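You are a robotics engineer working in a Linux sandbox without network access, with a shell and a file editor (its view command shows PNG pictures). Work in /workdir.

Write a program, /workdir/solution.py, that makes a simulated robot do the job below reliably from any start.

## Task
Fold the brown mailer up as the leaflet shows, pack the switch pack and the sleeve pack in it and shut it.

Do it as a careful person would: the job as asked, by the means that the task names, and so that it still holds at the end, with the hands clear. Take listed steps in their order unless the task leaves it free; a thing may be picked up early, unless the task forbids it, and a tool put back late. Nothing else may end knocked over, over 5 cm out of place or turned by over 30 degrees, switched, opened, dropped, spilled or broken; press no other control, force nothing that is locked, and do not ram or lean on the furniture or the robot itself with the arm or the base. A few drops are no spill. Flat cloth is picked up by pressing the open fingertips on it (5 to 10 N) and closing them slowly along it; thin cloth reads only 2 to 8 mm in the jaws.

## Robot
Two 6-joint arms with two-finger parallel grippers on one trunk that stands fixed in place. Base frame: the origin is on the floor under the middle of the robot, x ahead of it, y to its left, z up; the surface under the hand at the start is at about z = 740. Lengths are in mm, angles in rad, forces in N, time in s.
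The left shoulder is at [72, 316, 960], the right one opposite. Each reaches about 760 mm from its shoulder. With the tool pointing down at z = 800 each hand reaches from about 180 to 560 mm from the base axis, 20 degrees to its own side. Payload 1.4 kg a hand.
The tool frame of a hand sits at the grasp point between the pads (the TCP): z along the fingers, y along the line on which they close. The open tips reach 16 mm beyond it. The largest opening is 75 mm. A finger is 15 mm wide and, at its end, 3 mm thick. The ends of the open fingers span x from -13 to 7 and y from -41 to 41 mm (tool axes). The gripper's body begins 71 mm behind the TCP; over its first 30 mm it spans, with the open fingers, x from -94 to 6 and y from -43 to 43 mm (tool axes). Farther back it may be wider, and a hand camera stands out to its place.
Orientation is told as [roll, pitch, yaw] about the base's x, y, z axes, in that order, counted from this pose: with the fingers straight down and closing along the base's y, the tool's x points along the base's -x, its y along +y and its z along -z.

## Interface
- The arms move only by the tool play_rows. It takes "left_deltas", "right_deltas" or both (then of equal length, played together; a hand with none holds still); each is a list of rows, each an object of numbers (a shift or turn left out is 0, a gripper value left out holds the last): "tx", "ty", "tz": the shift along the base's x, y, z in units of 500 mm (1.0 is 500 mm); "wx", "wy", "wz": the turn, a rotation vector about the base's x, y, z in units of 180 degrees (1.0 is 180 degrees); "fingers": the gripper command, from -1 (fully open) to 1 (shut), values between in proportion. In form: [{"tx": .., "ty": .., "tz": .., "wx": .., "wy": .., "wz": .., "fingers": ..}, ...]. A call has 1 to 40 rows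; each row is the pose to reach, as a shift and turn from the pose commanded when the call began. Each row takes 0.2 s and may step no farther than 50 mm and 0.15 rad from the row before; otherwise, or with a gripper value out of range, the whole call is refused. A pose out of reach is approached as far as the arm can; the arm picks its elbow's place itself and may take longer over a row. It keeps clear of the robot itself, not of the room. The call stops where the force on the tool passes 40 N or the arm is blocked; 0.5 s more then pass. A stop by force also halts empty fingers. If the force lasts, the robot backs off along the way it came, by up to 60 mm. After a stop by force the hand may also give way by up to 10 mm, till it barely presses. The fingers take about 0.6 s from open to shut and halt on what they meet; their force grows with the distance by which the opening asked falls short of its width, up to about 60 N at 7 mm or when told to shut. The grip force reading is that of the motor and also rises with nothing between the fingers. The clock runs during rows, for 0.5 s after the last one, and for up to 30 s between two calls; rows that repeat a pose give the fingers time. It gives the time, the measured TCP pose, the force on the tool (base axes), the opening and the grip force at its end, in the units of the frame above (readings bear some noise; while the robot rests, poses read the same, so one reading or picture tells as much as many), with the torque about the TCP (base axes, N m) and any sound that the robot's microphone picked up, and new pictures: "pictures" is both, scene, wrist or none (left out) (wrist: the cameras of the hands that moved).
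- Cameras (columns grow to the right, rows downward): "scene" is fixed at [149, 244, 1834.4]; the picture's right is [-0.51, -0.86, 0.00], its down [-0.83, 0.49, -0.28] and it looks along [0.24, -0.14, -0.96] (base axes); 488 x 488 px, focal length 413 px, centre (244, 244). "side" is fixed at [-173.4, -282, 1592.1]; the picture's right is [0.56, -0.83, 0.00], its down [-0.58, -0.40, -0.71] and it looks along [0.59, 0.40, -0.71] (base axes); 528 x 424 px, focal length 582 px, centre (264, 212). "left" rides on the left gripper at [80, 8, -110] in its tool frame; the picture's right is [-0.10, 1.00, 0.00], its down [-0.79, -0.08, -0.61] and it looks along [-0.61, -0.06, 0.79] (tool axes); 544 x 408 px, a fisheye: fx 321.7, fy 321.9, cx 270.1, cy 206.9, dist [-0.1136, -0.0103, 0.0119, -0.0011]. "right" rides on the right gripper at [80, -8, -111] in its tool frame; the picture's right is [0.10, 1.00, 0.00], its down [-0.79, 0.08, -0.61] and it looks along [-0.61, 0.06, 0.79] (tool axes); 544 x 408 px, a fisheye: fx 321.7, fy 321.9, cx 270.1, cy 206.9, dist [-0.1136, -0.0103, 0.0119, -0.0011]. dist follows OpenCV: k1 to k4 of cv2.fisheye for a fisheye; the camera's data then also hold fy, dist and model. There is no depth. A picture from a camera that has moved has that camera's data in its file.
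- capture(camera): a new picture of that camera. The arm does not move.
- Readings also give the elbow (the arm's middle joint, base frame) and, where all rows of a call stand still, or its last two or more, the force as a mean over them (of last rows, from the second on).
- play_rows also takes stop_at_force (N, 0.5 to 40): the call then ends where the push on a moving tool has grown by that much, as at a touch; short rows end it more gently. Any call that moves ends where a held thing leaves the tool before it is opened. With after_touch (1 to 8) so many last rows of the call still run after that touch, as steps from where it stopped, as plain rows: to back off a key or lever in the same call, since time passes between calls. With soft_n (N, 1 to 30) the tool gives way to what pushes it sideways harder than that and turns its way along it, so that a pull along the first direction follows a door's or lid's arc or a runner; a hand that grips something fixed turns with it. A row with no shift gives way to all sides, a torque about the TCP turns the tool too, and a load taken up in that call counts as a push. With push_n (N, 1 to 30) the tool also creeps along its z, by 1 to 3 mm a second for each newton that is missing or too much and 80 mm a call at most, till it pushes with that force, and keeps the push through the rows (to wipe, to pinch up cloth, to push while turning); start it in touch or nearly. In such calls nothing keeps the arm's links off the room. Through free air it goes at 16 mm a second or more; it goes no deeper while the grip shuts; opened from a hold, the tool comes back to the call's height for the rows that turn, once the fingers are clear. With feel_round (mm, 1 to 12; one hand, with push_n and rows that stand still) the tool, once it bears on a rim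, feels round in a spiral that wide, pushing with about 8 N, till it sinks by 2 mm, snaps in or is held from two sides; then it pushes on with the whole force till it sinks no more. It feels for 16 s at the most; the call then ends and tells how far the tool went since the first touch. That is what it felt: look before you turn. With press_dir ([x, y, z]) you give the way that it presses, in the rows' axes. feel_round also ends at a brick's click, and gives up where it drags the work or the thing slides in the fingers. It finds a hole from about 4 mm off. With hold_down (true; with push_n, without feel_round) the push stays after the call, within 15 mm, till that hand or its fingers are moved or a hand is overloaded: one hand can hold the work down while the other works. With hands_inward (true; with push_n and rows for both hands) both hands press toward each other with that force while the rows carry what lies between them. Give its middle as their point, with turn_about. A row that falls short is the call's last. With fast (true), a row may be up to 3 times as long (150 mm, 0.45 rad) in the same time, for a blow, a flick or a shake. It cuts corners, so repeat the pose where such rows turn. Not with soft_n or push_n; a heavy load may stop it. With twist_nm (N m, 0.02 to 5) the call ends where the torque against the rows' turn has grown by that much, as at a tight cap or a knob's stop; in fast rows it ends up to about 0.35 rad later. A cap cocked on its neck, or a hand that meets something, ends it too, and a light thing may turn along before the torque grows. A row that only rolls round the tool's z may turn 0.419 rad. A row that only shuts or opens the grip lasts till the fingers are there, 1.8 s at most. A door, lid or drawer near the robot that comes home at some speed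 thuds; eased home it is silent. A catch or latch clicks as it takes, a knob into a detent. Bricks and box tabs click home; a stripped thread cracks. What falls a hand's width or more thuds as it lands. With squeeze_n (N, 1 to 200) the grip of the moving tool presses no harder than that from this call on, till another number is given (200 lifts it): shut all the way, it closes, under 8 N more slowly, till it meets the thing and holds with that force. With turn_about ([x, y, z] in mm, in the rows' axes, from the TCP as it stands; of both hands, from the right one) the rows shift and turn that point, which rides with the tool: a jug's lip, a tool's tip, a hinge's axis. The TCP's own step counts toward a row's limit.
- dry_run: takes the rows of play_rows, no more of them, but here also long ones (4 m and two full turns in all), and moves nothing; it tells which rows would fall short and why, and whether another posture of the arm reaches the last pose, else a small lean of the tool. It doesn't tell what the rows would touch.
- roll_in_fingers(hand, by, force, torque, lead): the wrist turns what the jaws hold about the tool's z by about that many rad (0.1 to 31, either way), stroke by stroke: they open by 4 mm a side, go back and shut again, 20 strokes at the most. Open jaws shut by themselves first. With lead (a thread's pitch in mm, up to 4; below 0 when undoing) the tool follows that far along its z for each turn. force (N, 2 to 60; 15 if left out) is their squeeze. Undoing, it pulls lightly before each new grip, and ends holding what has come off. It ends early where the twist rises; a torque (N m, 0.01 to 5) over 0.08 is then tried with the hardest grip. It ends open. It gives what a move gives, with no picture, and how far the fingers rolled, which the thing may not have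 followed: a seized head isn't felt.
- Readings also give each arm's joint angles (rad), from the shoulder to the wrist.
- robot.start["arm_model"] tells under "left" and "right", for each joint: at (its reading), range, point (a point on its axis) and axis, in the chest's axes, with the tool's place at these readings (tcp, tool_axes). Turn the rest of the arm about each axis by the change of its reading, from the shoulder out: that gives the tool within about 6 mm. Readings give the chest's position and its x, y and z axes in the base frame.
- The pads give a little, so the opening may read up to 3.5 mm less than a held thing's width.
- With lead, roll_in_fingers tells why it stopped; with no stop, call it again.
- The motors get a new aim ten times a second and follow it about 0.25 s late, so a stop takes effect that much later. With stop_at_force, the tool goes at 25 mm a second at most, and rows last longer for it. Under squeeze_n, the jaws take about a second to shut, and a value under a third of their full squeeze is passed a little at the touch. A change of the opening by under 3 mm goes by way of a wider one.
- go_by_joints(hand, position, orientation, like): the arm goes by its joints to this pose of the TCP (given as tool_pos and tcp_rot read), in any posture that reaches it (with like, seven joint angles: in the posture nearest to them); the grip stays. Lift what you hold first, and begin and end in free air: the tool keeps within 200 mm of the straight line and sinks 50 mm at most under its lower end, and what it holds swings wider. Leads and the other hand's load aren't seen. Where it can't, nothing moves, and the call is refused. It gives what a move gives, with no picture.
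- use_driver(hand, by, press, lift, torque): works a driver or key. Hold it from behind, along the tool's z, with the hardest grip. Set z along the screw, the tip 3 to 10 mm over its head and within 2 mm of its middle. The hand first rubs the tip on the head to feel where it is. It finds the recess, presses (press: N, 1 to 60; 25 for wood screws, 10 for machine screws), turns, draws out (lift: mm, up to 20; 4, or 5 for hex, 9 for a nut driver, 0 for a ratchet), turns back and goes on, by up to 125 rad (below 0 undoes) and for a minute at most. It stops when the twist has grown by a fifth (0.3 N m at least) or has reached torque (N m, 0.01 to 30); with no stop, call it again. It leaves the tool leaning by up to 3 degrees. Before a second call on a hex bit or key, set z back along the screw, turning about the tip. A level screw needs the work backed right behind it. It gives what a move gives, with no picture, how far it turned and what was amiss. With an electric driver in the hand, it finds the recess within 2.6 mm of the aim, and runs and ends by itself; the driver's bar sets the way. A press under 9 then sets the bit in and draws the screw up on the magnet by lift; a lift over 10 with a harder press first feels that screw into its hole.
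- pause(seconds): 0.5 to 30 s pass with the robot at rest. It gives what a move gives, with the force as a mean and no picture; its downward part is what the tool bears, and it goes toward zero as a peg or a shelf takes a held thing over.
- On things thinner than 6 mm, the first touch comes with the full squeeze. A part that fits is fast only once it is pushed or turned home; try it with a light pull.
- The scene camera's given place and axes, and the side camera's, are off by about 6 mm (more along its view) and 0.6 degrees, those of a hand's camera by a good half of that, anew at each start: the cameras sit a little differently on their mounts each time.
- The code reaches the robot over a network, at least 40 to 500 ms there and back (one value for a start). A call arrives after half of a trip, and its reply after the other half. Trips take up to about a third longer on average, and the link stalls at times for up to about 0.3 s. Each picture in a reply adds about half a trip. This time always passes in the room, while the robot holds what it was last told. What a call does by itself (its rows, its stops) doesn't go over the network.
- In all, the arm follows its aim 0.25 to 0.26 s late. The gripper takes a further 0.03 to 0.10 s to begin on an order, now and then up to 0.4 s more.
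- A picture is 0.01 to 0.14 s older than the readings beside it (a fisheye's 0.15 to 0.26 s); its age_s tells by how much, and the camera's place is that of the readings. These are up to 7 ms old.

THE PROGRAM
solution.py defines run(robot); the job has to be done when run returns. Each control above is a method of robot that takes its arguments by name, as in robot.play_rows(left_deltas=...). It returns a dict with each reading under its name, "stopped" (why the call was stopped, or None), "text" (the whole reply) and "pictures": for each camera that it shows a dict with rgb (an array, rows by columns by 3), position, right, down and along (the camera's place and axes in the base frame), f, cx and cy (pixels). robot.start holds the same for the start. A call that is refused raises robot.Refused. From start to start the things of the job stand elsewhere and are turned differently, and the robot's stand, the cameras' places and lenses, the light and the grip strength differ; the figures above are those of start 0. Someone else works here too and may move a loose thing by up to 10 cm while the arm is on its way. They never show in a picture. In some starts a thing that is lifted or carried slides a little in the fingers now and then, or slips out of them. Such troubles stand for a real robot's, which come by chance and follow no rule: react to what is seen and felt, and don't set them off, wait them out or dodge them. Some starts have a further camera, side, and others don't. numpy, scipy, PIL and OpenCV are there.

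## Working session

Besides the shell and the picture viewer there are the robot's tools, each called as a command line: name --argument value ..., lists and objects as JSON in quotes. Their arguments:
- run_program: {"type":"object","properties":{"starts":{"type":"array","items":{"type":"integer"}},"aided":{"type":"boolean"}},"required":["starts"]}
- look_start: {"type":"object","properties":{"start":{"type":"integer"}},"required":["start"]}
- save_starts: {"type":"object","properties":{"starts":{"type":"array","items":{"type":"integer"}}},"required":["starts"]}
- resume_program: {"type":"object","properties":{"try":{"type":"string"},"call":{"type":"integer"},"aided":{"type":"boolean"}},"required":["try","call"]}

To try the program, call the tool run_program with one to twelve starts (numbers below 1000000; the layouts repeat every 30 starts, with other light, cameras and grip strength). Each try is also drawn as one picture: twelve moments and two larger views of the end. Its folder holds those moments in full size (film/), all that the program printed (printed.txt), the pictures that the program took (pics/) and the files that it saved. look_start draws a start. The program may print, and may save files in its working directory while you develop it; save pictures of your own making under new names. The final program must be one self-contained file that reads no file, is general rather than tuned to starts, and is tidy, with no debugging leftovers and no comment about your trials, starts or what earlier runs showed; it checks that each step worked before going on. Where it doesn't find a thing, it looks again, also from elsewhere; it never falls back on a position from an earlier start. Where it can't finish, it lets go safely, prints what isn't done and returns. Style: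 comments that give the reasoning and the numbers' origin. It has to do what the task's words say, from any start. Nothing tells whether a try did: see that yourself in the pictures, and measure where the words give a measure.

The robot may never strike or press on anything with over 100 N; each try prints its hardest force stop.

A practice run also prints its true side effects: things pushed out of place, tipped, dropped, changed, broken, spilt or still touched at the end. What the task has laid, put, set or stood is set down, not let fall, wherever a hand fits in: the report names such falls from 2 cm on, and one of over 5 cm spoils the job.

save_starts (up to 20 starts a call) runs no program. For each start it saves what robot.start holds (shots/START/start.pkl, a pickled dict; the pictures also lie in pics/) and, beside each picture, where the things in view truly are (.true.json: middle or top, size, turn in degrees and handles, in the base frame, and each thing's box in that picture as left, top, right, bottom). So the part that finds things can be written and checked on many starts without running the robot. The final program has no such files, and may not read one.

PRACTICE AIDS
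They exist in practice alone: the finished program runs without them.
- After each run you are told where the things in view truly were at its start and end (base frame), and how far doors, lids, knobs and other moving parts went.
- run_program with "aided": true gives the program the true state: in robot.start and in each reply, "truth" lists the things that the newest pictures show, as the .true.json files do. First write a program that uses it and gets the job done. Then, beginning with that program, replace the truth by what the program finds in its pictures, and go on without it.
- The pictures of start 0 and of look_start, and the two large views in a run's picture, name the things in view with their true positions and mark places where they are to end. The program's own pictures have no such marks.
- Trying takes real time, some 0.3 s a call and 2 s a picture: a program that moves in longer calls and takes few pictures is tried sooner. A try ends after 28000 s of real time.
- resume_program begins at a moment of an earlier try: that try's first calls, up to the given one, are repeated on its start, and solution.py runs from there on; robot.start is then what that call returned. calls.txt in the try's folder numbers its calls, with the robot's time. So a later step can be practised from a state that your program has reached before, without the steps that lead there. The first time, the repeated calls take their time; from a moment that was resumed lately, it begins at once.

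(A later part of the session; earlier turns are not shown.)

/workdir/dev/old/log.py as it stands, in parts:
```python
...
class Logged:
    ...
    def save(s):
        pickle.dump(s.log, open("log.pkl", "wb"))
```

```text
truly, at the end (base frame, mm): brown mailer middle [406.0, -4.0, 741.0], turned -92.0 degrees; switch pack middle [406.0, -4.0, 752.0], turned 88.0 degrees; brown mailer inside top [410.0, -4.0, 743.0], turned -92.0 degrees; sleeve pack middle [403.0, -8.0, 769.0], turned 87.0 degrees; scrap tray middle [405.0, -440.0, 754.0], turned -90.0 degrees; rusty switch middle [310.0, -550.0, 744.0], turned -85.0 degrees; switch lead middle [455.0, -537.0, 742.0]; bright switch middle [450.0, -575.0, 744.0], turned -96.0 degrees; brown mailer right wall top middle [402.0, -94.0, 803.0], turned to 89.0 degrees (shut 90.0, open 0.0); brown mailer right front ear middle [370.0, -93.0, 771.0], turned to 89.5 degrees (shut 90.0, open 0.0); brown mailer right outer wall middle [402.0, -98.0, 772.0], turned to 89.5 degrees (shut 90.0, open 0.0); brown mailer left wall top middle [409.0, 86.0, 803.0], turned to 89.3 degrees (shut 90.0, open 0.0); brown mailer left front ear middle [377.0, 87.0, 771.0], turned to 89.5 degrees (shut 90.0, open 0.0); brown mailer right inner wall middle [403.0, -90.0, 773.0], turned to 90.3 degrees (shut 90.0, open 0.0); brown mailer right lid wing middle [404.0, -85.0, 778.0], turned to 93.4 degrees (shut 90.0, open 0.0); brown mailer left outer wall middle [410.0, 89.0, 772.0], turned to 89.5 degrees (shut 90.0, open 0.0)
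truly, parts that move: brown mailer left front ear turns from 90 (shut) to 0 (open) degrees: -0 at the start, -23.9 to 156.7 on the way, 89.5 at the end; brown mailer front wall turns from 90 (shut) to 0 (open) degrees: -0 at the start, -0 to 147.6 on the way, 89.1 at the end; brown mailer left outer wall turns from 90 (shut) to 0 (open) degrees: -0 at the start, -0.8 to 90.4 on the way, 89.5 at the end; brown mailer left back ear turns from 90 (shut) to 0 (open) degrees: -0 at the start, -21.9 to 147.2 on the way, 89.5 at the end; brown mailer left lid wing turns from 90 (shut) to 0 (open) degrees: -0 at the start, -35 to 153.6 on the way, 91.8 at the end; brown mailer left wall top turns from 90 (shut) to 0 (open) degrees: -0 at the start, -1 to 98.1 on the way, 89.3 at the end; brown mailer right front ear turns from 90 (shut) to 0 (open) degrees: -0 at the start, -27.9 to 159.4 on the way, 89.5 at the end; brown mailer left inner wall turns from 90 (shut) to 0 (open) degrees: -0 at the start, -0 to 111.3 on the way, 90 at the end
The mailer is folded, packed and shut.

start 226: the program ran to its end; ended at 1444 s after 521 calls; force stops 0; side effects: none; picture: runs/129_start226/film.png
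truly, at the start (base frame, mm): brown mailer middle [485.0, 55.0, 742.0], turned 30.0 degrees; switch pack middle [375.0, -273.0, 749.0], turned -75.0 degrees; brown mailer inside top [483.0, 58.0, 743.0], turned 30.0 degrees; sleeve pack middle [466.0, 409.0, 748.0], turned -170.0 degrees; brown mailer left inner wall middle [319.0, -40.0, 742.0], turned to -0.0 degrees (shut 90.0, open 0.0); brown mailer lid middle [399.0, 204.0, 742.0], turned to 0.0 degrees (shut 90.0, open 0.0); brown mailer left wall top middle [348.0, -24.0, 742.0], turned to -0.0 degrees (shut 90.0, open 0.0); brown mailer left lid wing middle [308.0, 153.0, 742.0], turned to -0.0 degrees (shut 90.0, open 0.0); brown mailer tuck flap middle [358.0, 275.0, 741.0], turned to 0.0 degrees (shut 90.0, open 0.0); brown mailer left outer wall middle [377.0, -7.0, 742.0], turned to -0.0 degrees (shut 90.0, open 0.0); brown mailer left front ear middle [428.0, -77.0, 742.0], turned to -0.0 degrees (shut 90.0, open 0.0); brown mailer back wall middle [441.0, 130.0, 742.0], turned to -0.0 degrees (shut 90.0, open 0.0); brown mailer left back ear middle [342.0, 72.0, 742.0], turned to -0.0 degrees (shut 90.0, open 0.0); brown mailer right lid wing middle [489.0, 257.0, 742.0], turned to -0.0 degrees (shut 90.0, open 0.0); brown mailer right back ear middle [542.0, 186.0, 742.0], turned to -0.0 degrees (shut 90.0, open 0.0); brown mailer front wall middle [528.0, -21.0, 742.0], turned to -0.0 degrees (shut 90.0, open 0.0)
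truly, at the end (base frame, mm): brown mailer middle [435.0, -12.0, 741.0], turned -95.0 degrees; switch pack middle [435.0, -13.0, 752.0], turned 84.0 degrees; brown mailer inside top [439.0, -12.0, 743.0], turned -95.0 degrees; sleeve pack middle [434.0, -15.0, 769.0], turned 85.0 degrees; scrap tray middle [505.0, -540.0, 754.0], turned -90.0 degrees; rusty switch middle [410.0, -650.0, 744.0], turned -85.0 degrees; brown mailer right wall top middle [428.0, -102.0, 803.0], turned to 85.7 degrees (shut 90.0, open 0.0); brown mailer right front ear middle [396.0, -99.0, 771.0], turned to 89.5 degrees (shut 90.0, open 0.0); brown mailer right outer wall middle [428.0, -105.0, 772.0], turned to 89.6 degrees (shut 90.0, open 0.0); brown mailer right inner wall middle [428.0, -98.0, 773.0], turned to 93.6 degrees (shut 90.0, open 0.0); brown mailer left front ear middle [411.0, 80.0, 771.0], turned to 89.5 degrees (shut 90.0, open 0.0); brown mailer left wall top middle [443.0, 78.0, 803.0], turned to 87.2 degrees (shut 90.0, open 0.0); brown mailer right lid wing middle [429.0, -93.0, 778.0], turned to 90.9 degrees (shut 90.0, open 0.0); brown mailer right back ear middle [459.0, -104.0, 770.0], turned to 89.5 degrees (shut 90.0, open 0.0); brown mailer left outer wall middle [443.0, 81.0, 772.0], turned to 89.5 degrees (shut 90.0, open 0.0); brown mailer left inner wall middle [442.0, 74.0, 773.0], turned to 92.2 degrees (shut 90.0, open 0.0)
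truly, parts that move: brown mailer left inner wall turns from 90 (shut) to 0 (open) degrees: -0 at the start, -0 to 107.5 on the way, 92.2 at the end; brown mailer lid turns from 90 (shut) to 0 (open) degrees: 0 at the start, -18.2 to 91.3 on the way, 91.3 at the end; brown mailer left wall top turns from 90 (shut) to 0 (open) degrees: -0 at the start, -0.8 to 98.2 on the way, 87.2 at the end; brown mailer left lid wing turns from 90 (shut) to 0 (open) degrees: -0 at the start, -40.3 to 154.1 on the way, 92 at the end; brown mailer tuck flap turns from 90 (shut) to 0 (open) degrees: 0 at the start, -0.2 to 115.1 on the way, 88.3 at the end; brown mailer left outer wall turns from 90 (shut) to 0 (open) degrees: -0 at the start, -0.4 to 90.1 on the way, 89.5 at the end; brown mailer left front ear turns from 90 (shut) to 0 (open) degrees: -0 at the start, -24.3 to 154.4 on the way, 89.5 at the end; brown mailer back wall turns from 90 (shut) to 0 (open) degrees: -0 at the start, -0 to 147.7 on the way, 91.1 at the end
The mailer is folded, packed and shut.

start 227: the program ran to its end; ended at 1306 s after 481 calls; force stops 0; side effects: none; picture: runs/129_start227/film.png
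truly, at the start (base frame, mm): brown mailer middle [481.0, -46.0, 742.0], turned -48.0 degrees; switch pack middle [397.0, -300.0, 749.0], turned 62.0 degrees; brown mailer inside top [484.0, -44.0, 743.0], turned -48.0 degrees; sleeve pack middle [501.0, 337.0, 748.0], turned -2.0 degrees; brown mailer left inner wall middle [353.0, 95.0, 742.0], turned to -0.0 degrees (shut 90.0, open 0.0); brown mailer left wall top middle [375.0, 71.0, 742.0], turned to -0.0 degrees (shut 90.0, open 0.0); brown mailer left outer wall middle [398.0, 46.0, 742.0], turned to -0.0 degrees (shut 90.0, open 0.0); brown mailer left front ear middle [340.0, -19.0, 742.0], turned to -0.0 degrees (shut 90.0, open 0.0); brown mailer left back ear middle [467.0, 96.0, 742.0], turned to -0.0 degrees (shut 90.0, open 0.0); brown mailer left lid wing middle [539.0, 147.0, 742.0], turned to -0.0 degrees (shut 90.0, open 0.0); brown mailer front wall middle [417.0, -105.0, 742.0], turned to -0.0 degrees (shut 90.0, open 0.0); brown mailer back wall middle [546.0, 12.0, 742.0], turned to -0.0 degrees (shut 90.0, open 0.0); rusty switch middle [410.0, -650.0, 744.0], turned -85.0 degrees; scrap tray middle [505.0, -540.0, 754.0], turned -90.0 degrees; brown mailer lid middle [609.0, 69.0, 742.0], turned to 0.0 degrees (shut 90.0, open 0.0); brown mailer tuck flap middle [670.0, 124.0, 741.0], turned to 0.0 degrees (shut 90.0, open 0.0)
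truly, at the end (base frame, mm): brown mailer middle [428.0, 3.0, 741.0], turned -91.0 degrees; switch pack middle [426.0, 5.0, 752.0], turned 89.0 degrees; brown mailer inside top [432.0, 3.0, 743.0], turned -91.0 degrees; sleeve pack middle [427.0, -2.0, 769.0], turned -92.0 degrees; scrap tray middle [505.0, -540.0, 754.0], turned -90.0 degrees; rusty switch middle [410.0, -650.0, 744.0], turned -85.0 degrees; brown mailer left wall top middle [430.0, 93.0, 803.0], turned to 90.3 degrees (shut 90.0, open 0.0); brown mailer left front ear middle [398.0, 94.0, 771.0], turned to 89.5 degrees (shut 90.0, open 0.0); brown mailer right wall top middle [426.0, -87.0, 803.0], turned to 85.3 degrees (shut 90.0, open 0.0); brown mailer left outer wall middle [430.0, 96.0, 772.0], turned to 89.5 degrees (shut 90.0, open 0.0); brown mailer right front ear middle [394.0, -87.0, 771.0], turned to 89.5 degrees (shut 90.0, open 0.0); brown mailer left inner wall middle [430.0, 89.0, 772.0], turned to 89.0 degrees (shut 90.0, open 0.0); brown mailer left lid wing middle [430.0, 84.0, 778.0], turned to 91.3 degrees (shut 90.0, open 0.0); brown mailer right outer wall middle [426.0, -91.0, 772.0], turned to 89.6 degrees (shut 90.0, open 0.0); brown mailer right inner wall middle [426.0, -84.0, 773.0], turned to 94.0 degrees (shut 90.0, open 0.0); brown mailer left back ear middle [461.0, 92.0, 770.0], turned to 89.5 degrees (shut 90.0, open 0.0)
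truly, parts that move: brown mailer left inner wall turns from 90 (shut) to 0 (open) degrees: -0 at the start, -0 to 110.5 on the way, 89 at the end; brown mailer left wall top turns from 90 (shut) to 0 (open) degrees: -0 at the start, -1 to 99.1 on the way, 90.3 at the end; brown mailer left outer wall turns from 90 (shut) to 0 (open) degrees: -0 at the start, -0.4 to 90.4 on the way, 89.5 at the end; brown mailer left front ear turns from 90 (shut) to 0 (open) degrees: -0 at the start, -25.7 to 150.5 on the way, 89.5 at the end; brown mailer left back ear turns from 90 (shut) to 0 (open) degrees: -0 at the start, -22.2 to 149.6 on the way, 89.5 at the end; brown mailer left lid wing turns from 90 (shut) to 0 (open) degrees: -0 at the start, -34.5 to 153.1 on the way, 91.3 at the end; brown mailer front wall turns from 90 (shut) to 0 (open) degrees: -0 at the start, -0.1 to 148.3 on the way, 89.1 at the end; brown mailer back wall turns from 90 (shut) to 0 (open) degrees: -0 at the start, -0.1 to 146.9 on the way, 91 at the end
The mailer is folded, packed and shut.

start 228: the program ran to its end; ended at 1199 s after 481 calls; force stops 1, the hardest at 40 N; side effects: none; picture: runs/129_start228/film.png
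truly, at the start (base frame, mm): brown mailer middle [418.0, -23.0, 741.0], turned -71.0 degrees; switch pack middle [401.0, -322.0, 749.0], turned 151.0 degrees; brown mailer inside top [422.0, -22.0, 743.0], turned -71.0 degrees; sleeve pack middle [480.0, 284.0, 748.0], turned -64.0 degrees; rusty switch middle [410.0, -700.0, 744.0], turned -85.0 degrees; scrap tray middle [505.0, -590.0, 754.0], turned -90.0 degrees; switch lead middle [555.0, -687.0, 742.0]; bright switch middle [550.0, -725.0, 744.0], turned -96.0 degrees; brown mailer left inner wall middle [357.0, 158.0, 741.0], turned to 0.0 degrees (shut 90.0, open 0.0); brown mailer left wall top middle [368.0, 126.0, 741.0], turned to 0.0 degrees (shut 90.0, open 0.0); brown mailer right inner wall middle [479.0, -205.0, 741.0], turned to 0.0 degrees (shut 90.0, open 0.0); brown mailer left outer wall middle [378.0, 94.0, 741.0], turned to -0.0 degrees (shut 90.0, open 0.0); brown mailer right front ear middle [373.0, -160.0, 741.0], turned to -0.0 degrees (shut 90.0, open 0.0)
truly, at the end (base frame, mm): brown mailer middle [433.0, 2.0, 741.0], turned -96.0 degrees; switch pack middle [434.0, 3.0, 752.0], turned -96.0 degrees; brown mailer inside top [437.0, 1.0, 743.0], turned -96.0 degrees; sleeve pack middle [432.0, 1.0, 769.0], turned -96.0 degrees; scrap tray middle [505.0, -590.0, 754.0], turned -90.0 degrees; rusty switch middle [410.0, -700.0, 744.0], turned -85.0 degrees; brown mailer left front ear middle [411.0, 95.0, 771.0], turned to 89.5 degrees (shut 90.0, open 0.0); brown mailer left wall top middle [443.0, 92.0, 802.0], turned to 91.1 degrees (shut 90.0, open 0.0); brown mailer right wall top middle [423.0, -88.0, 803.0], turned to 84.6 degrees (shut 90.0, open 0.0); brown mailer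 left outer wall middle [443.0, 95.0, 772.0], turned to 89.5 degrees (shut 90.0, open 0.0); brown mailer right front ear middle [392.0, -84.0, 771.0], turned to 89.5 degrees (shut 90.0, open 0.0); brown mailer right outer wall middle [423.0, -91.0, 772.0], turned to 89.6 degrees (shut 90.0, open 0.0); brown mailer left inner wall middle [442.0, 88.0, 772.0], turned to 88.3 degrees (shut 90.0, open 0.0); brown mailer left lid wing middle [443.0, 83.0, 778.0], turned to 90.8 degrees (shut 90.0, open 0.0); brown mailer right inner wall middle [424.0, -84.0, 773.0], turned to 94.7 degrees (shut 90.0, open 0.0); brown mailer right lid wing middle [425.0, -79.0, 778.0], turned to 90.7 degrees (shut 90.0, open 0.0)
truly, parts that move: brown mailer left inner wall turns from 90 (shut) to 0 (open) degrees: 0 at the start, 0 to 107.4 on the way, 88.3 at the end; brown mailer left wall top turns from 90 (shut) to 0 (open) degrees: 0 at the start, -1 to 97.9 on the way, 91.1 at the end; brown mailer right inner wall turns from 90 (shut) to 0 (open) degrees: 0 at the start, -0.1 to 110.6 on the way, 94.7 at the end; brown mailer left outer wall turns from 90 (shut) to 0 (open) degrees: -0 at the start, -0.1 to 89.9 on the way, 89.5 at the end; brown mailer right front ear turns from 90 (shut) to 0 (open) degrees: -0 at the start, -28.7 to 154.2 on the way, 89.5 at the end; brown mailer left front ear turns from 90 (shut) to 0 (open) degrees: -0 at the start, -24.7 to 157.1 on the way, 89.5 at the end; brown mailer left back ear turns from 90 (shut) to 0 (open) degrees: 0 at the start, -21.9 to 151.8 on the way, 89.5 at the end; brown mailer back wall turns from 90 (shut) to 0 (open) degrees: -0 at the start, -0.2 to 147.1 on the way, 91.1 at the end
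The mailer is folded, packed and shut.

start 229: the program ran to its end; ended at 1371 s after 475 calls; force stops 0; side effects: none; picture: runs/129_start229/film.png
truly, at the start (base frame, mm): brown mailer middle [545.0, 37.0, 742.0], turned 54.0 degrees; switch pack middle [554.0, -392.0, 749.0], turned -56.0 degrees; brown mailer inside top [542.0, 39.0, 743.0], turned 54.0 degrees; sleeve pack middle [435.0, 346.0, 748.0], turned 82.0 degrees; brown mailer left lid wing middle [344.0, 54.0, 742.0], turned to -0.0 degrees (shut 90.0, open 0.0); brown mailer tuck flap middle [340.0, 186.0, 741.0], turned to 0.0 degrees (shut 90.0, open 0.0); brown mailer lid middle [406.0, 138.0, 742.0], turned to 0.0 degrees (shut 90.0, open 0.0); brown mailer left back ear middle [409.0, -6.0, 742.0], turned to -0.0 degrees (shut 90.0, open 0.0); brown mailer back wall middle [475.0, 88.0, 742.0], turned to -0.0 degrees (shut 90.0, open 0.0); brown mailer right lid wing middle [466.0, 223.0, 742.0], turned to -0.0 degrees (shut 90.0, open 0.0); scrap tray middle [505.0, -590.0, 754.0], turned -90.0 degrees; brown mailer left outer wall middle [473.0, -64.0, 742.0], turned to -0.0 degrees (shut 90.0, open 0.0); rusty switch middle [410.0, -700.0, 744.0], turned -85.0 degrees; brown mailer right back ear middle [543.0, 180.0, 742.0], turned to -0.0 degrees (shut 90.0, open 0.0); brown mailer left wall top middle [453.0, -91.0, 742.0], turned to -0.0 degrees (shut 90.0, open 0.0); brown mailer left inner wall middle [433.0, -118.0, 742.0], turned to -0.0 degrees (shut 90.0, open 0.0)
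truly, at the end (base frame, mm): brown mailer middle [413.0, 3.0, 741.0], turned -91.0 degrees; switch pack middle [414.0, 2.0, 752.0], turned 89.0 degrees; brown mailer inside top [417.0, 3.0, 743.0], turned -91.0 degrees; sleeve pack middle [413.0, 2.0, 769.0], turned -91.0 degrees; scrap tray middle [505.0, -590.0, 754.0], turned -90.0 degrees; brown mailer left wall top middle [414.0, 93.0, 803.0], turned to 89.6 degrees (shut 90.0, open 0.0); brown mailer left front ear middle [382.0, 93.0, 771.0], turned to 89.5 degrees (shut 90.0, open 0.0); rusty switch middle [410.0, -700.0, 744.0], turned -85.0 degrees; brown mailer right wall top middle [412.0, -87.0, 803.0], turned to 82.8 degrees (shut 90.0, open 0.0); brown mailer right front ear middle [380.0, -87.0, 771.0], turned to 89.5 degrees (shut 90.0, open 0.0); brown mailer left outer wall middle [414.0, 96.0, 772.0], turned to 89.5 degrees (shut 90.0, open 0.0); brown mailer right outer wall middle [412.0, -91.0, 772.0], turned to 89.6 degrees (shut 90.0, open 0.0); brown mailer left inner wall middle [414.0, 89.0, 773.0], turned to 89.7 degrees (shut 90.0, open 0.0); brown mailer right inner wall middle [412.0, -84.0, 773.0], turned to 96.5 degrees (shut 90.0, open 0.0); brown mailer left lid wing middle [415.0, 84.0, 778.0], turned to 91.5 degrees (shut 90.0, open 0.0); brown mailer right lid wing middle [413.0, -79.0, 778.0], turned to 90.8 degrees (shut 90.0, open 0.0)
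truly, parts that move: brown mailer left lid wing turns from 90 (shut) to 0 (open) degrees: -0 at the start, -34.4 to 154.1 on the way, 91.5 at the end; brown mailer tuck flap turns from 90 (shut) to 0 (open) degrees: 0 at the start, 0 to 116.1 on the way, 88.2 at the end; brown mailer lid turns from 90 (shut) to 0 (open) degrees: 0 at the start, -20.3 to 91.4 on the way, 91.4 at the end; brown mailer left back ear turns from 90 (shut) to 0 (open) degrees: -0 at the start, -21.9 to 151.7 on the way, 89.5 at the end; brown mailer back wall turns from 90 (shut) to 0 (open) degrees: -0 at the start, -0 to 147.2 on the way, 91 at the end; brown mailer right lid wing turns from 90 (shut) to 0 (open) degrees: -0 at the start, -0 to 152.3 on the way, 90.8 at the end; brown mailer left outer wall turns from 90 (shut) to 0 (open) degrees: -0 at the start, -0.1 to 90.3 on the way, 89.5 at the end; brown mailer right back ear turns from 90 (shut) to 0 (open) degrees: -0 at the start, -26.6 to 142.9 on the way, 89.5 at the end
The mailer is folded, packed and shut.

start 230: the program ran to its end; ended at 1287 s after 482 calls; force stops 0; side effects: none; picture: runs/129_start230/film.png
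truly, at the start (base frame, mm): brown mailer middle [412.0, -38.0, 742.0], turned -31.0 degrees; switch pack middle [489.0, -235.0, 749.0], turned -5.0 degrees; brown mailer inside top [414.0, -35.0, 743.0], turned -31.0 degrees; sleeve pack middle [613.0, 317.0, 748.0], turned 130.0 degrees; rusty switch middle [410.0, -650.0, 744.0], turned -85.0 degrees; scrap tray middle [505.0, -540.0, 754.0], turned -90.0 degrees; brown mailer left lid wing middle [412.0, 164.0, 742.0], turned to 0.0 degrees (shut 90.0, open 0.0); switch lead middle [555.0, -637.0, 742.0]; brown mailer right front ear middle [465.0, -171.0, 742.0], turned to -0.0 degrees (shut 90.0, open 0.0); brown mailer front wall middle [367.0, -112.0, 742.0], turned to -0.0 degrees (shut 90.0, open 0.0)
truly, at the end (base frame, mm): brown mailer middle [407.0, 10.0, 741.0], turned -90.0 degrees; switch pack middle [406.0, 11.0, 752.0], turned 90.0 degrees; brown mailer inside top [411.0, 10.0, 743.0], turned -90.0 degrees; sleeve pack middle [405.0, 12.0, 769.0], turned 90.0 degrees; scrap tray middle [505.0, -540.0, 754.0], turned -90.0 degrees; rusty switch middle [410.0, -650.0, 744.0], turned -85.0 degrees; brown mailer left wall top middle [407.0, 100.0, 803.0], turned to 90.0 degrees (shut 90.0, open 0.0); brown mailer left front ear middle [374.0, 100.0, 772.0], turned to 89.5 degrees (shut 90.0, open 0.0); brown mailer right wall top middle [407.0, -81.0, 803.0], turned to 84.8 degrees (shut 90.0, open 0.0); brown mailer right front ear middle [374.0, -80.0, 772.0], turned to 89.5 degrees (shut 90.0, open 0.0); brown mailer left outer wall middle [407.0, 103.0, 772.0], turned to 89.5 degrees (shut 90.0, open 0.0); brown mailer right outer wall middle [407.0, -84.0, 772.0], turned to 89.6 degrees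 (shut 90.0, open 0.0); brown mailer left inner wall middle [407.0, 96.0, 773.0], turned to 89.4 degrees (shut 90.0, open 0.0); brown mailer left lid wing middle [408.0, 91.0, 778.0], turned to 92.2 degrees (shut 90.0, open 0.0); brown mailer right inner wall middle [407.0, -77.0, 773.0], turned to 94.5 degrees (shut 90.0, open 0.0); brown mailer right lid wing middle [407.0, -71.0, 778.0], turned to 93.0 degrees (shut 90.0, open 0.0)
truly, parts that move: brown mailer left lid wing turns from 90 (shut) to 0 (open) degrees: 0 at the start, -36.3 to 154.1 on the way, 92.2 at the end; brown mailer right front ear turns from 90 (shut) to 0 (open) degrees: -0 at the start, -27.9 to 153.5 on the way, 89.5 at the end; brown mailer front wall turns from 90 (shut) to 0 (open) degrees: -0 at the start, -0 to 147.6 on the way, 87.4 at the end; brown mailer left front ear turns from 90 (shut) to 0 (open) degrees: -0 at the start, -23.8 to 156.4 on the way, 89.5 at the end; brown mailer back wall turns from 90 (shut) to 0 (open) degrees: -0.1 at the start, -0.1 to 146.9 on the way, 91 at the end; brown mailer left back ear turns from 90 (shut) to 0 (open) degrees: -0 at the start, -21.9 to 149.9 on the way, 89.5 at the end; brown mailer left outer wall turns from 90 (shut) to 0 (open) degrees: -0.1 at the start, -0.5 to 90.2 on the way, 89.5 at the end; brown mailer left wall top turns from 90 (shut) to 0 (open) degrees: -0 at the start, -1 to 98.2 on the way, 90 at the end
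The mailer is folded, packed and shut.

start 231: the program ran to its end; ended at 1245 s after 512 calls; force stops 0; side effects: none; picture: runs/129_start231/film.png
truly, at the start (base frame, mm): brown mailer middle [490.0, -59.0, 741.0], turned -108.0 degrees; switch pack middle [483.0, -373.0, 749.0], turned -85.0 degrees; brown mailer inside top [494.0, -61.0, 743.0], turned -108.0 degrees; sleeve pack middle [468.0, 338.0, 748.0], turned -67.0 degrees; brown mailer left front ear middle [445.0, 77.0, 741.0], turned to -0.0 degrees (shut 90.0, open 0.0); brown mailer front wall middle [408.0, -32.0, 741.0], turned to 0.0 degrees (shut 90.0, open 0.0); brown mailer left outer wall middle [529.0, 58.0, 741.0], turned to -0.0 degrees (shut 90.0, open 0.0); brown mailer left wall top middle [540.0, 90.0, 741.0], turned to 0.0 degrees (shut 90.0, open 0.0); brown mailer left inner wall middle [550.0, 122.0, 741.0], turned to 0.0 degrees (shut 90.0, open 0.0); brown mailer right front ear middle [372.0, -141.0, 741.0], turned to -0.0 degrees (shut 90.0, open 0.0); brown mailer left back ear middle [607.0, 22.0, 741.0], turned to 0.0 degrees (shut 90.0, open 0.0); brown mailer right outer wall middle [451.0, -177.0, 741.0], turned to -0.0 degrees (shut 90.0, open 0.0); brown mailer right inner wall middle [429.0, -241.0, 741.0], turned to 0.0 degrees (shut 90.0, open 0.0); brown mailer back wall middle [572.0, -87.0, 741.0], turned to -0.0 degrees (shut 90.0, open 0.0); rusty switch middle [460.0, -700.0, 744.0], turned -85.0 degrees; scrap tray middle [555.0, -590.0, 754.0], turned -90.0 degrees
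truly, at the end (base frame, mm): brown mailer middle [422.0, -2.0, 741.0], turned -91.0 degrees; switch pack middle [418.0, -5.0, 752.0], turned 88.0 degrees; brown mailer inside top [426.0, -2.0, 743.0], turned -91.0 degrees; sleeve pack middle [422.0, -5.0, 769.0], turned -92.0 degrees; scrap tray middle [555.0, -590.0, 754.0], turned -90.0 degrees; brown mailer left wall top middle [424.0, 88.0, 803.0], turned to 90.3 degrees (shut 90.0, open 0.0); brown mailer right wall top middle [420.0, -92.0, 803.0], turned to 89.4 degrees (shut 90.0, open 0.0); brown mailer left front ear middle [392.0, 89.0, 771.0], turned to 89.5 degrees (shut 90.0, open 0.0); brown mailer right front ear middle [388.0, -91.0, 771.0], turned to 89.5 degrees (shut 90.0, open 0.0); brown mailer left outer wall middle [424.0, 91.0, 772.0], turned to 89.5 degrees (shut 90.0, open 0.0); brown mailer right outer wall middle [419.0, -96.0, 772.0], turned to 89.5 degrees (shut 90.0, open 0.0); rusty switch middle [460.0, -700.0, 744.0], turned -85.0 degrees; brown mailer left inner wall middle [424.0, 84.0, 772.0], turned to 89.0 degrees (shut 90.0, open 0.0); brown mailer right inner wall middle [420.0, -88.0, 773.0], turned to 89.9 degrees (shut 90.0, open 0.0); brown mailer left lid wing middle [425.0, 80.0, 778.0], turned to 90.9 degrees (shut 90.0, open 0.0); brown mailer right lid wing middle [420.0, -84.0, 778.0], turned to 90.2 degrees (shut 90.0, open 0.0)
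truly, parts that move: brown mailer left front ear turns from 90 (shut) to 0 (open) degrees: -0 at the start, -24.2 to 151.7 on the way, 89.5 at the end; brown mailer front wall turns from 90 (shut) to 0 (open) degrees: 0 at the start, 0 to 147.6 on the way, 89.1 at the end; brown mailer left outer wall turns from 90 (shut) to 0 (open) degrees: -0 at the start, -1 to 90 on the way, 89.5 at the end; brown mailer left wall top turns from 90 (shut) to 0 (open) degrees: 0 at the start, -0.9 to 98.2 on the way, 90.3 at the end; brown mailer left inner wall turns from 90 (shut) to 0 (open) degrees: 0 at the start, 0 to 111.6 on the way, 89 at the end; brown mailer right front ear turns from 90 (shut) to 0 (open) degrees: -0 at the start, -27.9 to 154.5 on the way, 89.5 at the end; brown mailer left back ear turns from 90 (shut) to 0 (open) degrees: 0 at the start, -24.2 to 149.1 on the way, 89.5 at the end; brown mailer right outer wall turns from 90 (shut) to 0 (open) degrees: -0 at the start, -7.1 to 90.3 on the way, 89.5 at the end
The mailer is folded, packed and shut.
```

```bash
cd /workdir; ls runs/129_start220/pics | tail -8 | tr '\n' ' '; python3 - <<'E'
from PIL import Image, ImageDraw
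import glob
W=Image.new('RGB',(4*380,3*330))
for i,d in enumerate(sorted(glob.glob('runs/129_*'))):
    f=Image.open(d+'/film.png').convert('RGB'); w,h=f.size
    sc=sorted(glob.glob(d+'/pics/*_scene.png'))[-1]
    L=sorted(glob.glob(d+'/pics/*_left.png')); R=sorted(glob.glob(d+'/pics/*_right.png'))
    x,y=i%4*380,i//4*330
    for k,p in enumerate((L[-2],R[-2],L[-1],R[-1])):
        im=Image.open(p).convert('RGB')
        im=im.crop((152,70,392,278)) if k<2 else im.crop((112,70,432,348))
        W.paste(im.resize((188,163)),(x+k%2*188,y+k//2*163))
    ImageDraw.Draw(W).text((x+3,y+3),d[-3:],fill='yellow')
W.save('dev/a.png')
E
grep -n "stopped\|left the tool" runs/129_start221/calls.txt runs/129_start228/calls.txt | cut -c1-220
```

```text
503_left.json 503_left.png 504_right.json 504_right.png 507_left.json 507_left.png 508_right.json 508_right.png 
```

View /workdir/dev/a.png

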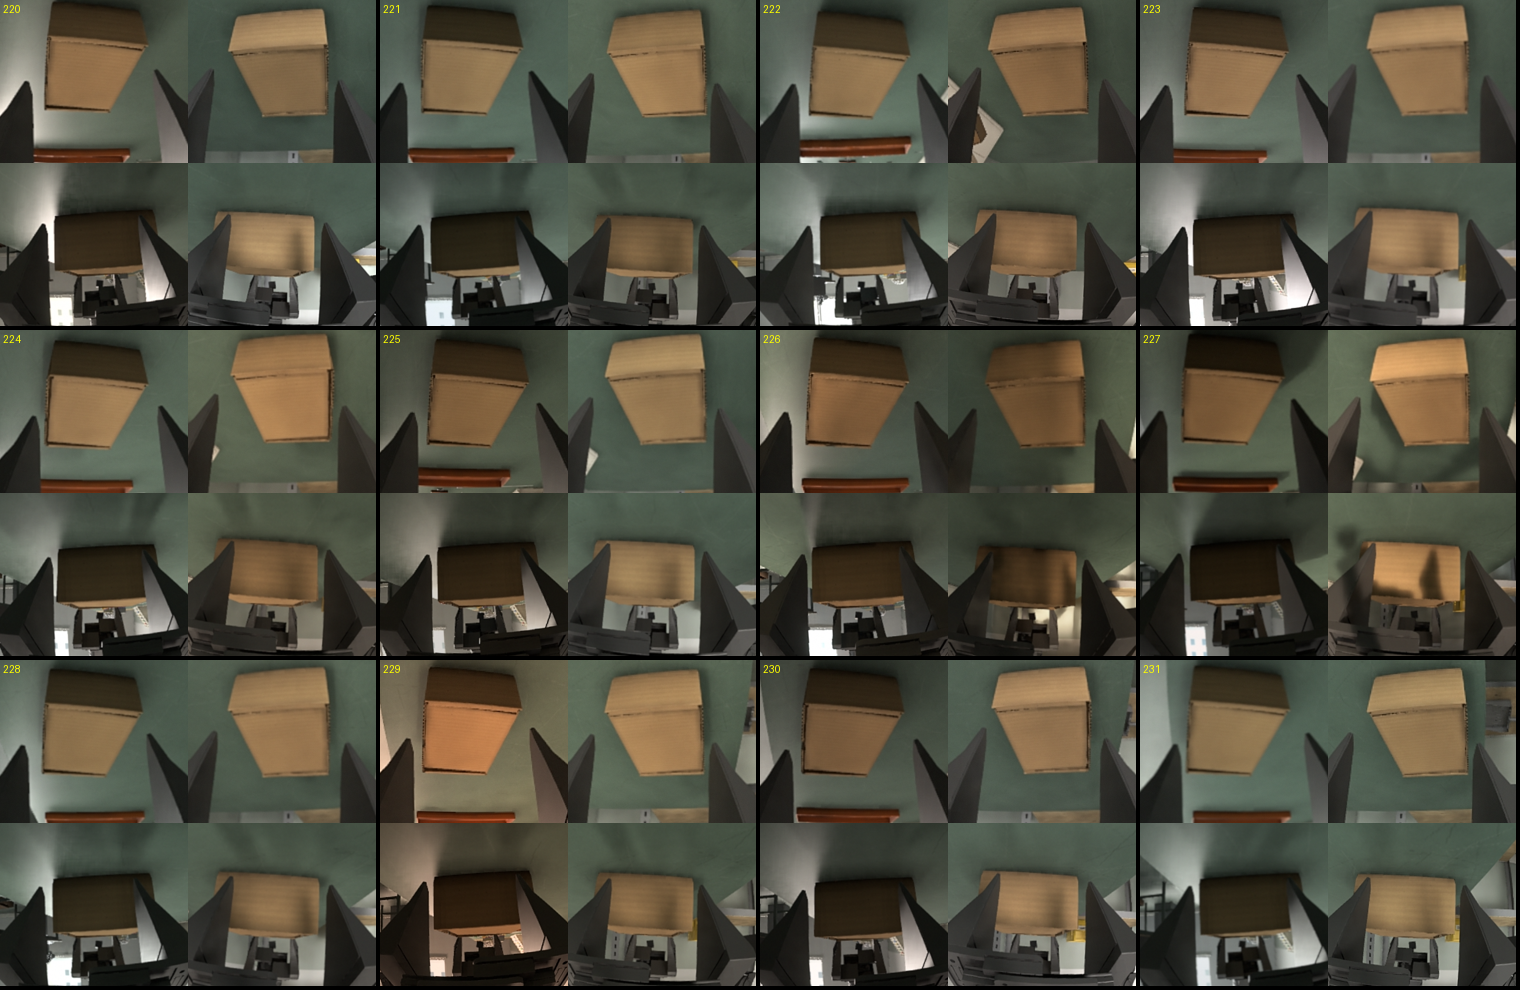

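run_program --starts '[232,233,234,235,236,237,238,239,240,241,242,243]'

```text
start 232: the program ran to its end; ended at 1286 s after 475 calls; force stops 0; side effects: none; picture: runs/130_start232/film.png
truly, at the start (base frame, mm): brown mailer middle [402.0, 77.0, 741.0], turned -117.0 degrees; switch pack middle [409.0, -253.0, 749.0], turned -41.0 degrees; brown mailer inside top [405.0, 75.0, 743.0], turned -117.0 degrees; sleeve pack middle [383.0, 360.0, 748.0], turned 119.0 degrees; brown mailer right inner wall middle [315.0, -93.0, 741.0], turned to 0.0 degrees (shut 90.0, open 0.0); brown mailer right wall top middle [330.0, -64.0, 741.0], turned to 0.0 degrees (shut 90.0, open 0.0); brown mailer right front ear middle [273.0, 14.0, 741.0], turned to -0.0 degrees (shut 90.0, open 0.0); brown mailer right outer wall middle [345.0, -34.0, 741.0], turned to -0.0 degrees (shut 90.0, open 0.0); brown mailer front wall middle [324.0, 116.0, 741.0], turned to 0.0 degrees (shut 90.0, open 0.0); brown mailer left front ear middle [378.0, 218.0, 741.0], turned to -0.0 degrees (shut 90.0, open 0.0); brown mailer right back ear middle [426.0, -64.0, 741.0], turned to 0.0 degrees (shut 90.0, open 0.0); brown mailer left outer wall middle [458.0, 187.0, 741.0], turned to -0.0 degrees (shut 90.0, open 0.0); brown mailer left wall top middle [473.0, 217.0, 741.0], turned to 0.0 degrees (shut 90.0, open 0.0); brown mailer back wall middle [479.0, 37.0, 741.0], turned to -0.0 degrees (shut 90.0, open 0.0); brown mailer right lid wing middle [508.0, -95.0, 741.0], turned to 0.0 degrees (shut 90.0, open 0.0); brown mailer left inner wall middle [489.0, 247.0, 741.0], turned to 0.0 degrees (shut 90.0, open 0.0)
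truly, at the end (base frame, mm): brown mailer middle [408.0, 3.0, 741.0], turned -93.0 degrees; switch pack middle [406.0, 3.0, 752.0], turned 88.0 degrees; brown mailer inside top [412.0, 3.0, 743.0], turned -93.0 degrees; sleeve pack middle [408.0, 2.0, 769.0], turned 88.0 degrees; scrap tray middle [455.0, -540.0, 754.0], turned -90.0 degrees; rusty switch middle [360.0, -650.0, 744.0], turned -85.0 degrees; brown mailer right wall top middle [404.0, -87.0, 803.0], turned to 85.1 degrees (shut 90.0, open 0.0); brown mailer left wall top middle [412.0, 93.0, 803.0], turned to 83.9 degrees (shut 90.0, open 0.0); brown mailer left front ear middle [380.0, 95.0, 771.0], turned to 89.5 degrees (shut 90.0, open 0.0); brown mailer right front ear middle [372.0, -85.0, 771.0], turned to 89.5 degrees (shut 90.0, open 0.0); switch lead middle [505.0, -637.0, 742.0]; brown mailer right outer wall middle [404.0, -90.0, 772.0], turned to 89.6 degrees (shut 90.0, open 0.0); brown mailer left outer wall middle [412.0, 97.0, 772.0], turned to 89.6 degrees (shut 90.0, open 0.0); brown mailer right inner wall middle [404.0, -83.0, 773.0], turned to 94.2 degrees (shut 90.0, open 0.0); brown mailer left inner wall middle [412.0, 90.0, 773.0], turned to 95.4 degrees (shut 90.0, open 0.0); brown mailer right lid wing middle [406.0, -78.0, 778.0], turned to 91.1 degrees (shut 90.0, open 0.0)
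truly, parts that move: brown mailer right inner wall turns from 90 (shut) to 0 (open) degrees: 0 at the start, -0.4 to 109.9 on the way, 94.2 at the end; brown mailer right wall top turns from 90 (shut) to 0 (open) degrees: 0 at the start, -0.9 to 98.3 on the way, 85.1 at the end; brown mailer right front ear turns from 90 (shut) to 0 (open) degrees: -0 at the start, -28.3 to 153.4 on the way, 89.5 at the end; brown mailer right outer wall turns from 90 (shut) to 0 (open) degrees: -0 at the start, -7.7 to 90.3 on the way, 89.6 at the end; brown mailer front wall turns from 90 (shut) to 0 (open) degrees: 0 at the start, -0.1 to 148 on the way, 89.1 at the end; brown mailer left front ear turns from 90 (shut) to 0 (open) degrees: -0 at the start, -24.5 to 157.4 on the way, 89.5 at the end; brown mailer right back ear turns from 90 (shut) to 0 (open) degrees: 0 at the start, -26.8 to 145.4 on the way, 89.5 at the end; brown mailer left outer wall turns from 90 (shut) to 0 (open) degrees: -0 at the start, -0.1 to 90.4 on the way, 89.6 at the end
The mailer is folded, packed and shut.

start 233: the program ran to its end; ended at 1144 s after 460 calls; force stops 0; side effects: none; picture: runs/130_start233/film.png
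truly, at the start (base frame, mm): brown mailer middle [432.0, 86.0, 741.0], turned -97.0 degrees; switch pack middle [485.0, -243.0, 749.0], turned -151.0 degrees; brown mailer inside top [436.0, 85.0, 743.0], turned -97.0 degrees; sleeve pack middle [484.0, 394.0, 748.0], turned 137.0 degrees; scrap tray middle [505.0, -540.0, 754.0], turned -90.0 degrees; rusty switch middle [410.0, -650.0, 744.0], turned -85.0 degrees; switch lead middle [555.0, -637.0, 742.0]; bright switch middle [550.0, -675.0, 744.0], turned -96.0 degrees; brown mailer left inner wall middle [455.0, 276.0, 741.0], turned to 0.0 degrees (shut 90.0, open 0.0); brown mailer left front ear middle [361.0, 210.0, 741.0], turned to -0.0 degrees (shut 90.0, open 0.0); brown mailer left wall top middle [451.0, 243.0, 741.0], turned to 0.0 degrees (shut 90.0, open 0.0); brown mailer right inner wall middle [409.0, -104.0, 741.0], turned to 0.0 degrees (shut 90.0, open 0.0); parts bin middle [100.0, 870.0, 728.0], turned 0.0 degrees; switch lead middle [696.0, -677.0, 742.0]; brown mailer left outer wall middle [447.0, 209.0, 741.0], turned to -0.0 degrees (shut 90.0, open 0.0)
truly, at the end (base frame, mm): brown mailer middle [411.0, -3.0, 741.0], turned -91.0 degrees; switch pack middle [411.0, -2.0, 752.0], turned -91.0 degrees; brown mailer inside top [415.0, -3.0, 743.0], turned -91.0 degrees; sleeve pack middle [410.0, -6.0, 769.0], turned 88.0 degrees; scrap tray middle [505.0, -540.0, 754.0], turned -90.0 degrees; rusty switch middle [410.0, -650.0, 744.0], turned -85.0 degrees; brown mailer left wall top middle [414.0, 88.0, 803.0], turned to 87.3 degrees (shut 90.0, open 0.0); brown mailer right wall top middle [409.0, -93.0, 803.0], turned to 85.1 degrees (shut 90.0, open 0.0); brown mailer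 left front ear middle [382.0, 88.0, 771.0], turned to 89.5 degrees (shut 90.0, open 0.0); brown mailer right front ear middle [377.0, -92.0, 771.0], turned to 89.5 degrees (shut 90.0, open 0.0); brown mailer left outer wall middle [414.0, 91.0, 772.0], turned to 89.6 degrees (shut 90.0, open 0.0); brown mailer right outer wall middle [409.0, -96.0, 772.0], turned to 89.6 degrees (shut 90.0, open 0.0); brown mailer left inner wall middle [414.0, 84.0, 773.0], turned to 92.0 degrees (shut 90.0, open 0.0); brown mailer right inner wall middle [409.0, -89.0, 773.0], turned to 94.2 degrees (shut 90.0, open 0.0); brown mailer right lid wing middle [410.0, -84.0, 778.0], turned to 90.1 degrees (shut 90.0, open 0.0); brown mailer left lid wing middle [414.0, 79.0, 778.0], turned to 92.0 degrees (shut 90.0, open 0.0)
truly, parts that move: brown mailer left inner wall turns from 90 (shut) to 0 (open) degrees: 0 at the start, -0.1 to 110.8 on the way, 92 at the end; brown mailer left front ear turns from 90 (shut) to 0 (open) degrees: -0 at the start, -24.5 to 153 on the way, 89.5 at the end; brown mailer left wall top turns from 90 (shut) to 0 (open) degrees: 0 at the start, -0.9 to 98 on the way, 87.3 at the end; brown mailer right inner wall turns from 90 (shut) to 0 (open) degrees: 0 at the start, -0.3 to 112 on the way, 94.2 at the end; brown mailer left outer wall turns from 90 (shut) to 0 (open) degrees: -0 at the start, -0.8 to 90.4 on the way, 89.6 at the end; brown mailer front wall turns from 90 (shut) to 0 (open) degrees: 0 at the start, 0 to 147.9 on the way, 89.1 at the end; brown mailer back wall turns from 90 (shut) to 0 (open) degrees: -0 at the start, -0.1 to 146.8 on the way, 91.2 at the end; brown mailer left back ear turns from 90 (shut) to 0 (open) degrees: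 0 at the start, -21.6 to 148.9 on the way, 89.5 at the end
The mailer is folded, packed and shut.

start 234: the program ran to its end; ended at 1217 s after 489 calls; force stops 0; side effects: none; picture: runs/130_start234/film.png
truly, at the start (base frame, mm): brown mailer middle [462.0, -12.0, 742.0], turned -2.0 degrees; switch pack middle [407.0, -201.0, 749.0], turned 161.0 degrees; brown mailer inside top [462.0, -8.0, 743.0], turned -2.0 degrees; sleeve pack middle [545.0, 431.0, 748.0], turned 41.0 degrees; brown mailer left front ear middle [344.0, -93.0, 742.0], turned to -0.0 degrees (shut 90.0, open 0.0); brown mailer left wall top middle [304.0, -6.0, 742.0], turned to -0.0 degrees (shut 90.0, open 0.0); brown mailer left outer wall middle [338.0, -7.0, 742.0], turned to -0.0 degrees (shut 90.0, open 0.0); brown mailer left inner wall middle [271.0, -5.0, 742.0], turned to -0.0 degrees (shut 90.0, open 0.0); brown mailer front wall middle [459.0, -98.0, 742.0], turned to -0.0 degrees (shut 90.0, open 0.0); brown mailer left lid wing middle [364.0, 165.0, 742.0], turned to -0.0 degrees (shut 90.0, open 0.0); brown mailer left back ear middle [351.0, 78.0, 742.0], turned to -0.0 degrees (shut 90.0, open 0.0); brown mailer lid middle [469.0, 161.0, 742.0], turned to 0.0 degrees (shut 90.0, open 0.0); brown mailer tuck flap middle [472.0, 242.0, 742.0], turned to 0.0 degrees (shut 90.0, open 0.0); brown mailer back wall middle [465.0, 75.0, 742.0], turned to -0.1 degrees (shut 90.0, open 0.0); brown mailer right front ear middle [574.0, -102.0, 742.0], turned to -0.0 degrees (shut 90.0, open 0.0); brown mailer right outer wall middle [586.0, -17.0, 742.0], turned to -0.0 degrees (shut 90.0, open 0.0)
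truly, at the end (base frame, mm): brown mailer middle [422.0, 2.0, 741.0], turned -95.0 degrees; switch pack middle [422.0, 0.0, 752.0], turned -96.0 degrees; brown mailer inside top [426.0, 1.0, 743.0], turned -95.0 degrees; sleeve pack middle [421.0, 0.0, 769.0], turned -96.0 degrees; rusty switch middle [410.0, -600.0, 744.0], turned -85.0 degrees; scrap tray middle [505.0, -490.0, 754.0], turned -90.0 degrees; brown mailer left front ear middle [398.0, 94.0, 771.0], turned to 89.5 degrees (shut 90.0, open 0.0); brown mailer left wall top middle [430.0, 91.0, 803.0], turned to 89.1 degrees (shut 90.0, open 0.0); brown mailer right wall top middle [413.0, -88.0, 803.0], turned to 88.4 degrees (shut 90.0, open 0.0); switch lead middle [555.0, -587.0, 742.0]; brown mailer right front ear middle [381.0, -85.0, 771.0], turned to 89.5 degrees (shut 90.0, open 0.0); brown mailer left outer wall middle [431.0, 95.0, 772.0], turned to 89.5 degrees (shut 90.0, open 0.0); brown mailer right outer wall middle [413.0, -92.0, 772.0], turned to 89.5 degrees (shut 90.0, open 0.0); brown mailer left inner wall middle [430.0, 88.0, 773.0], turned to 90.2 degrees (shut 90.0, open 0.0); brown mailer left lid wing middle [430.0, 83.0, 778.0], turned to 90.8 degrees (shut 90.0, open 0.0); brown mailer right inner wall middle [414.0, -84.0, 773.0], turned to 91.0 degrees (shut 90.0, open 0.0)
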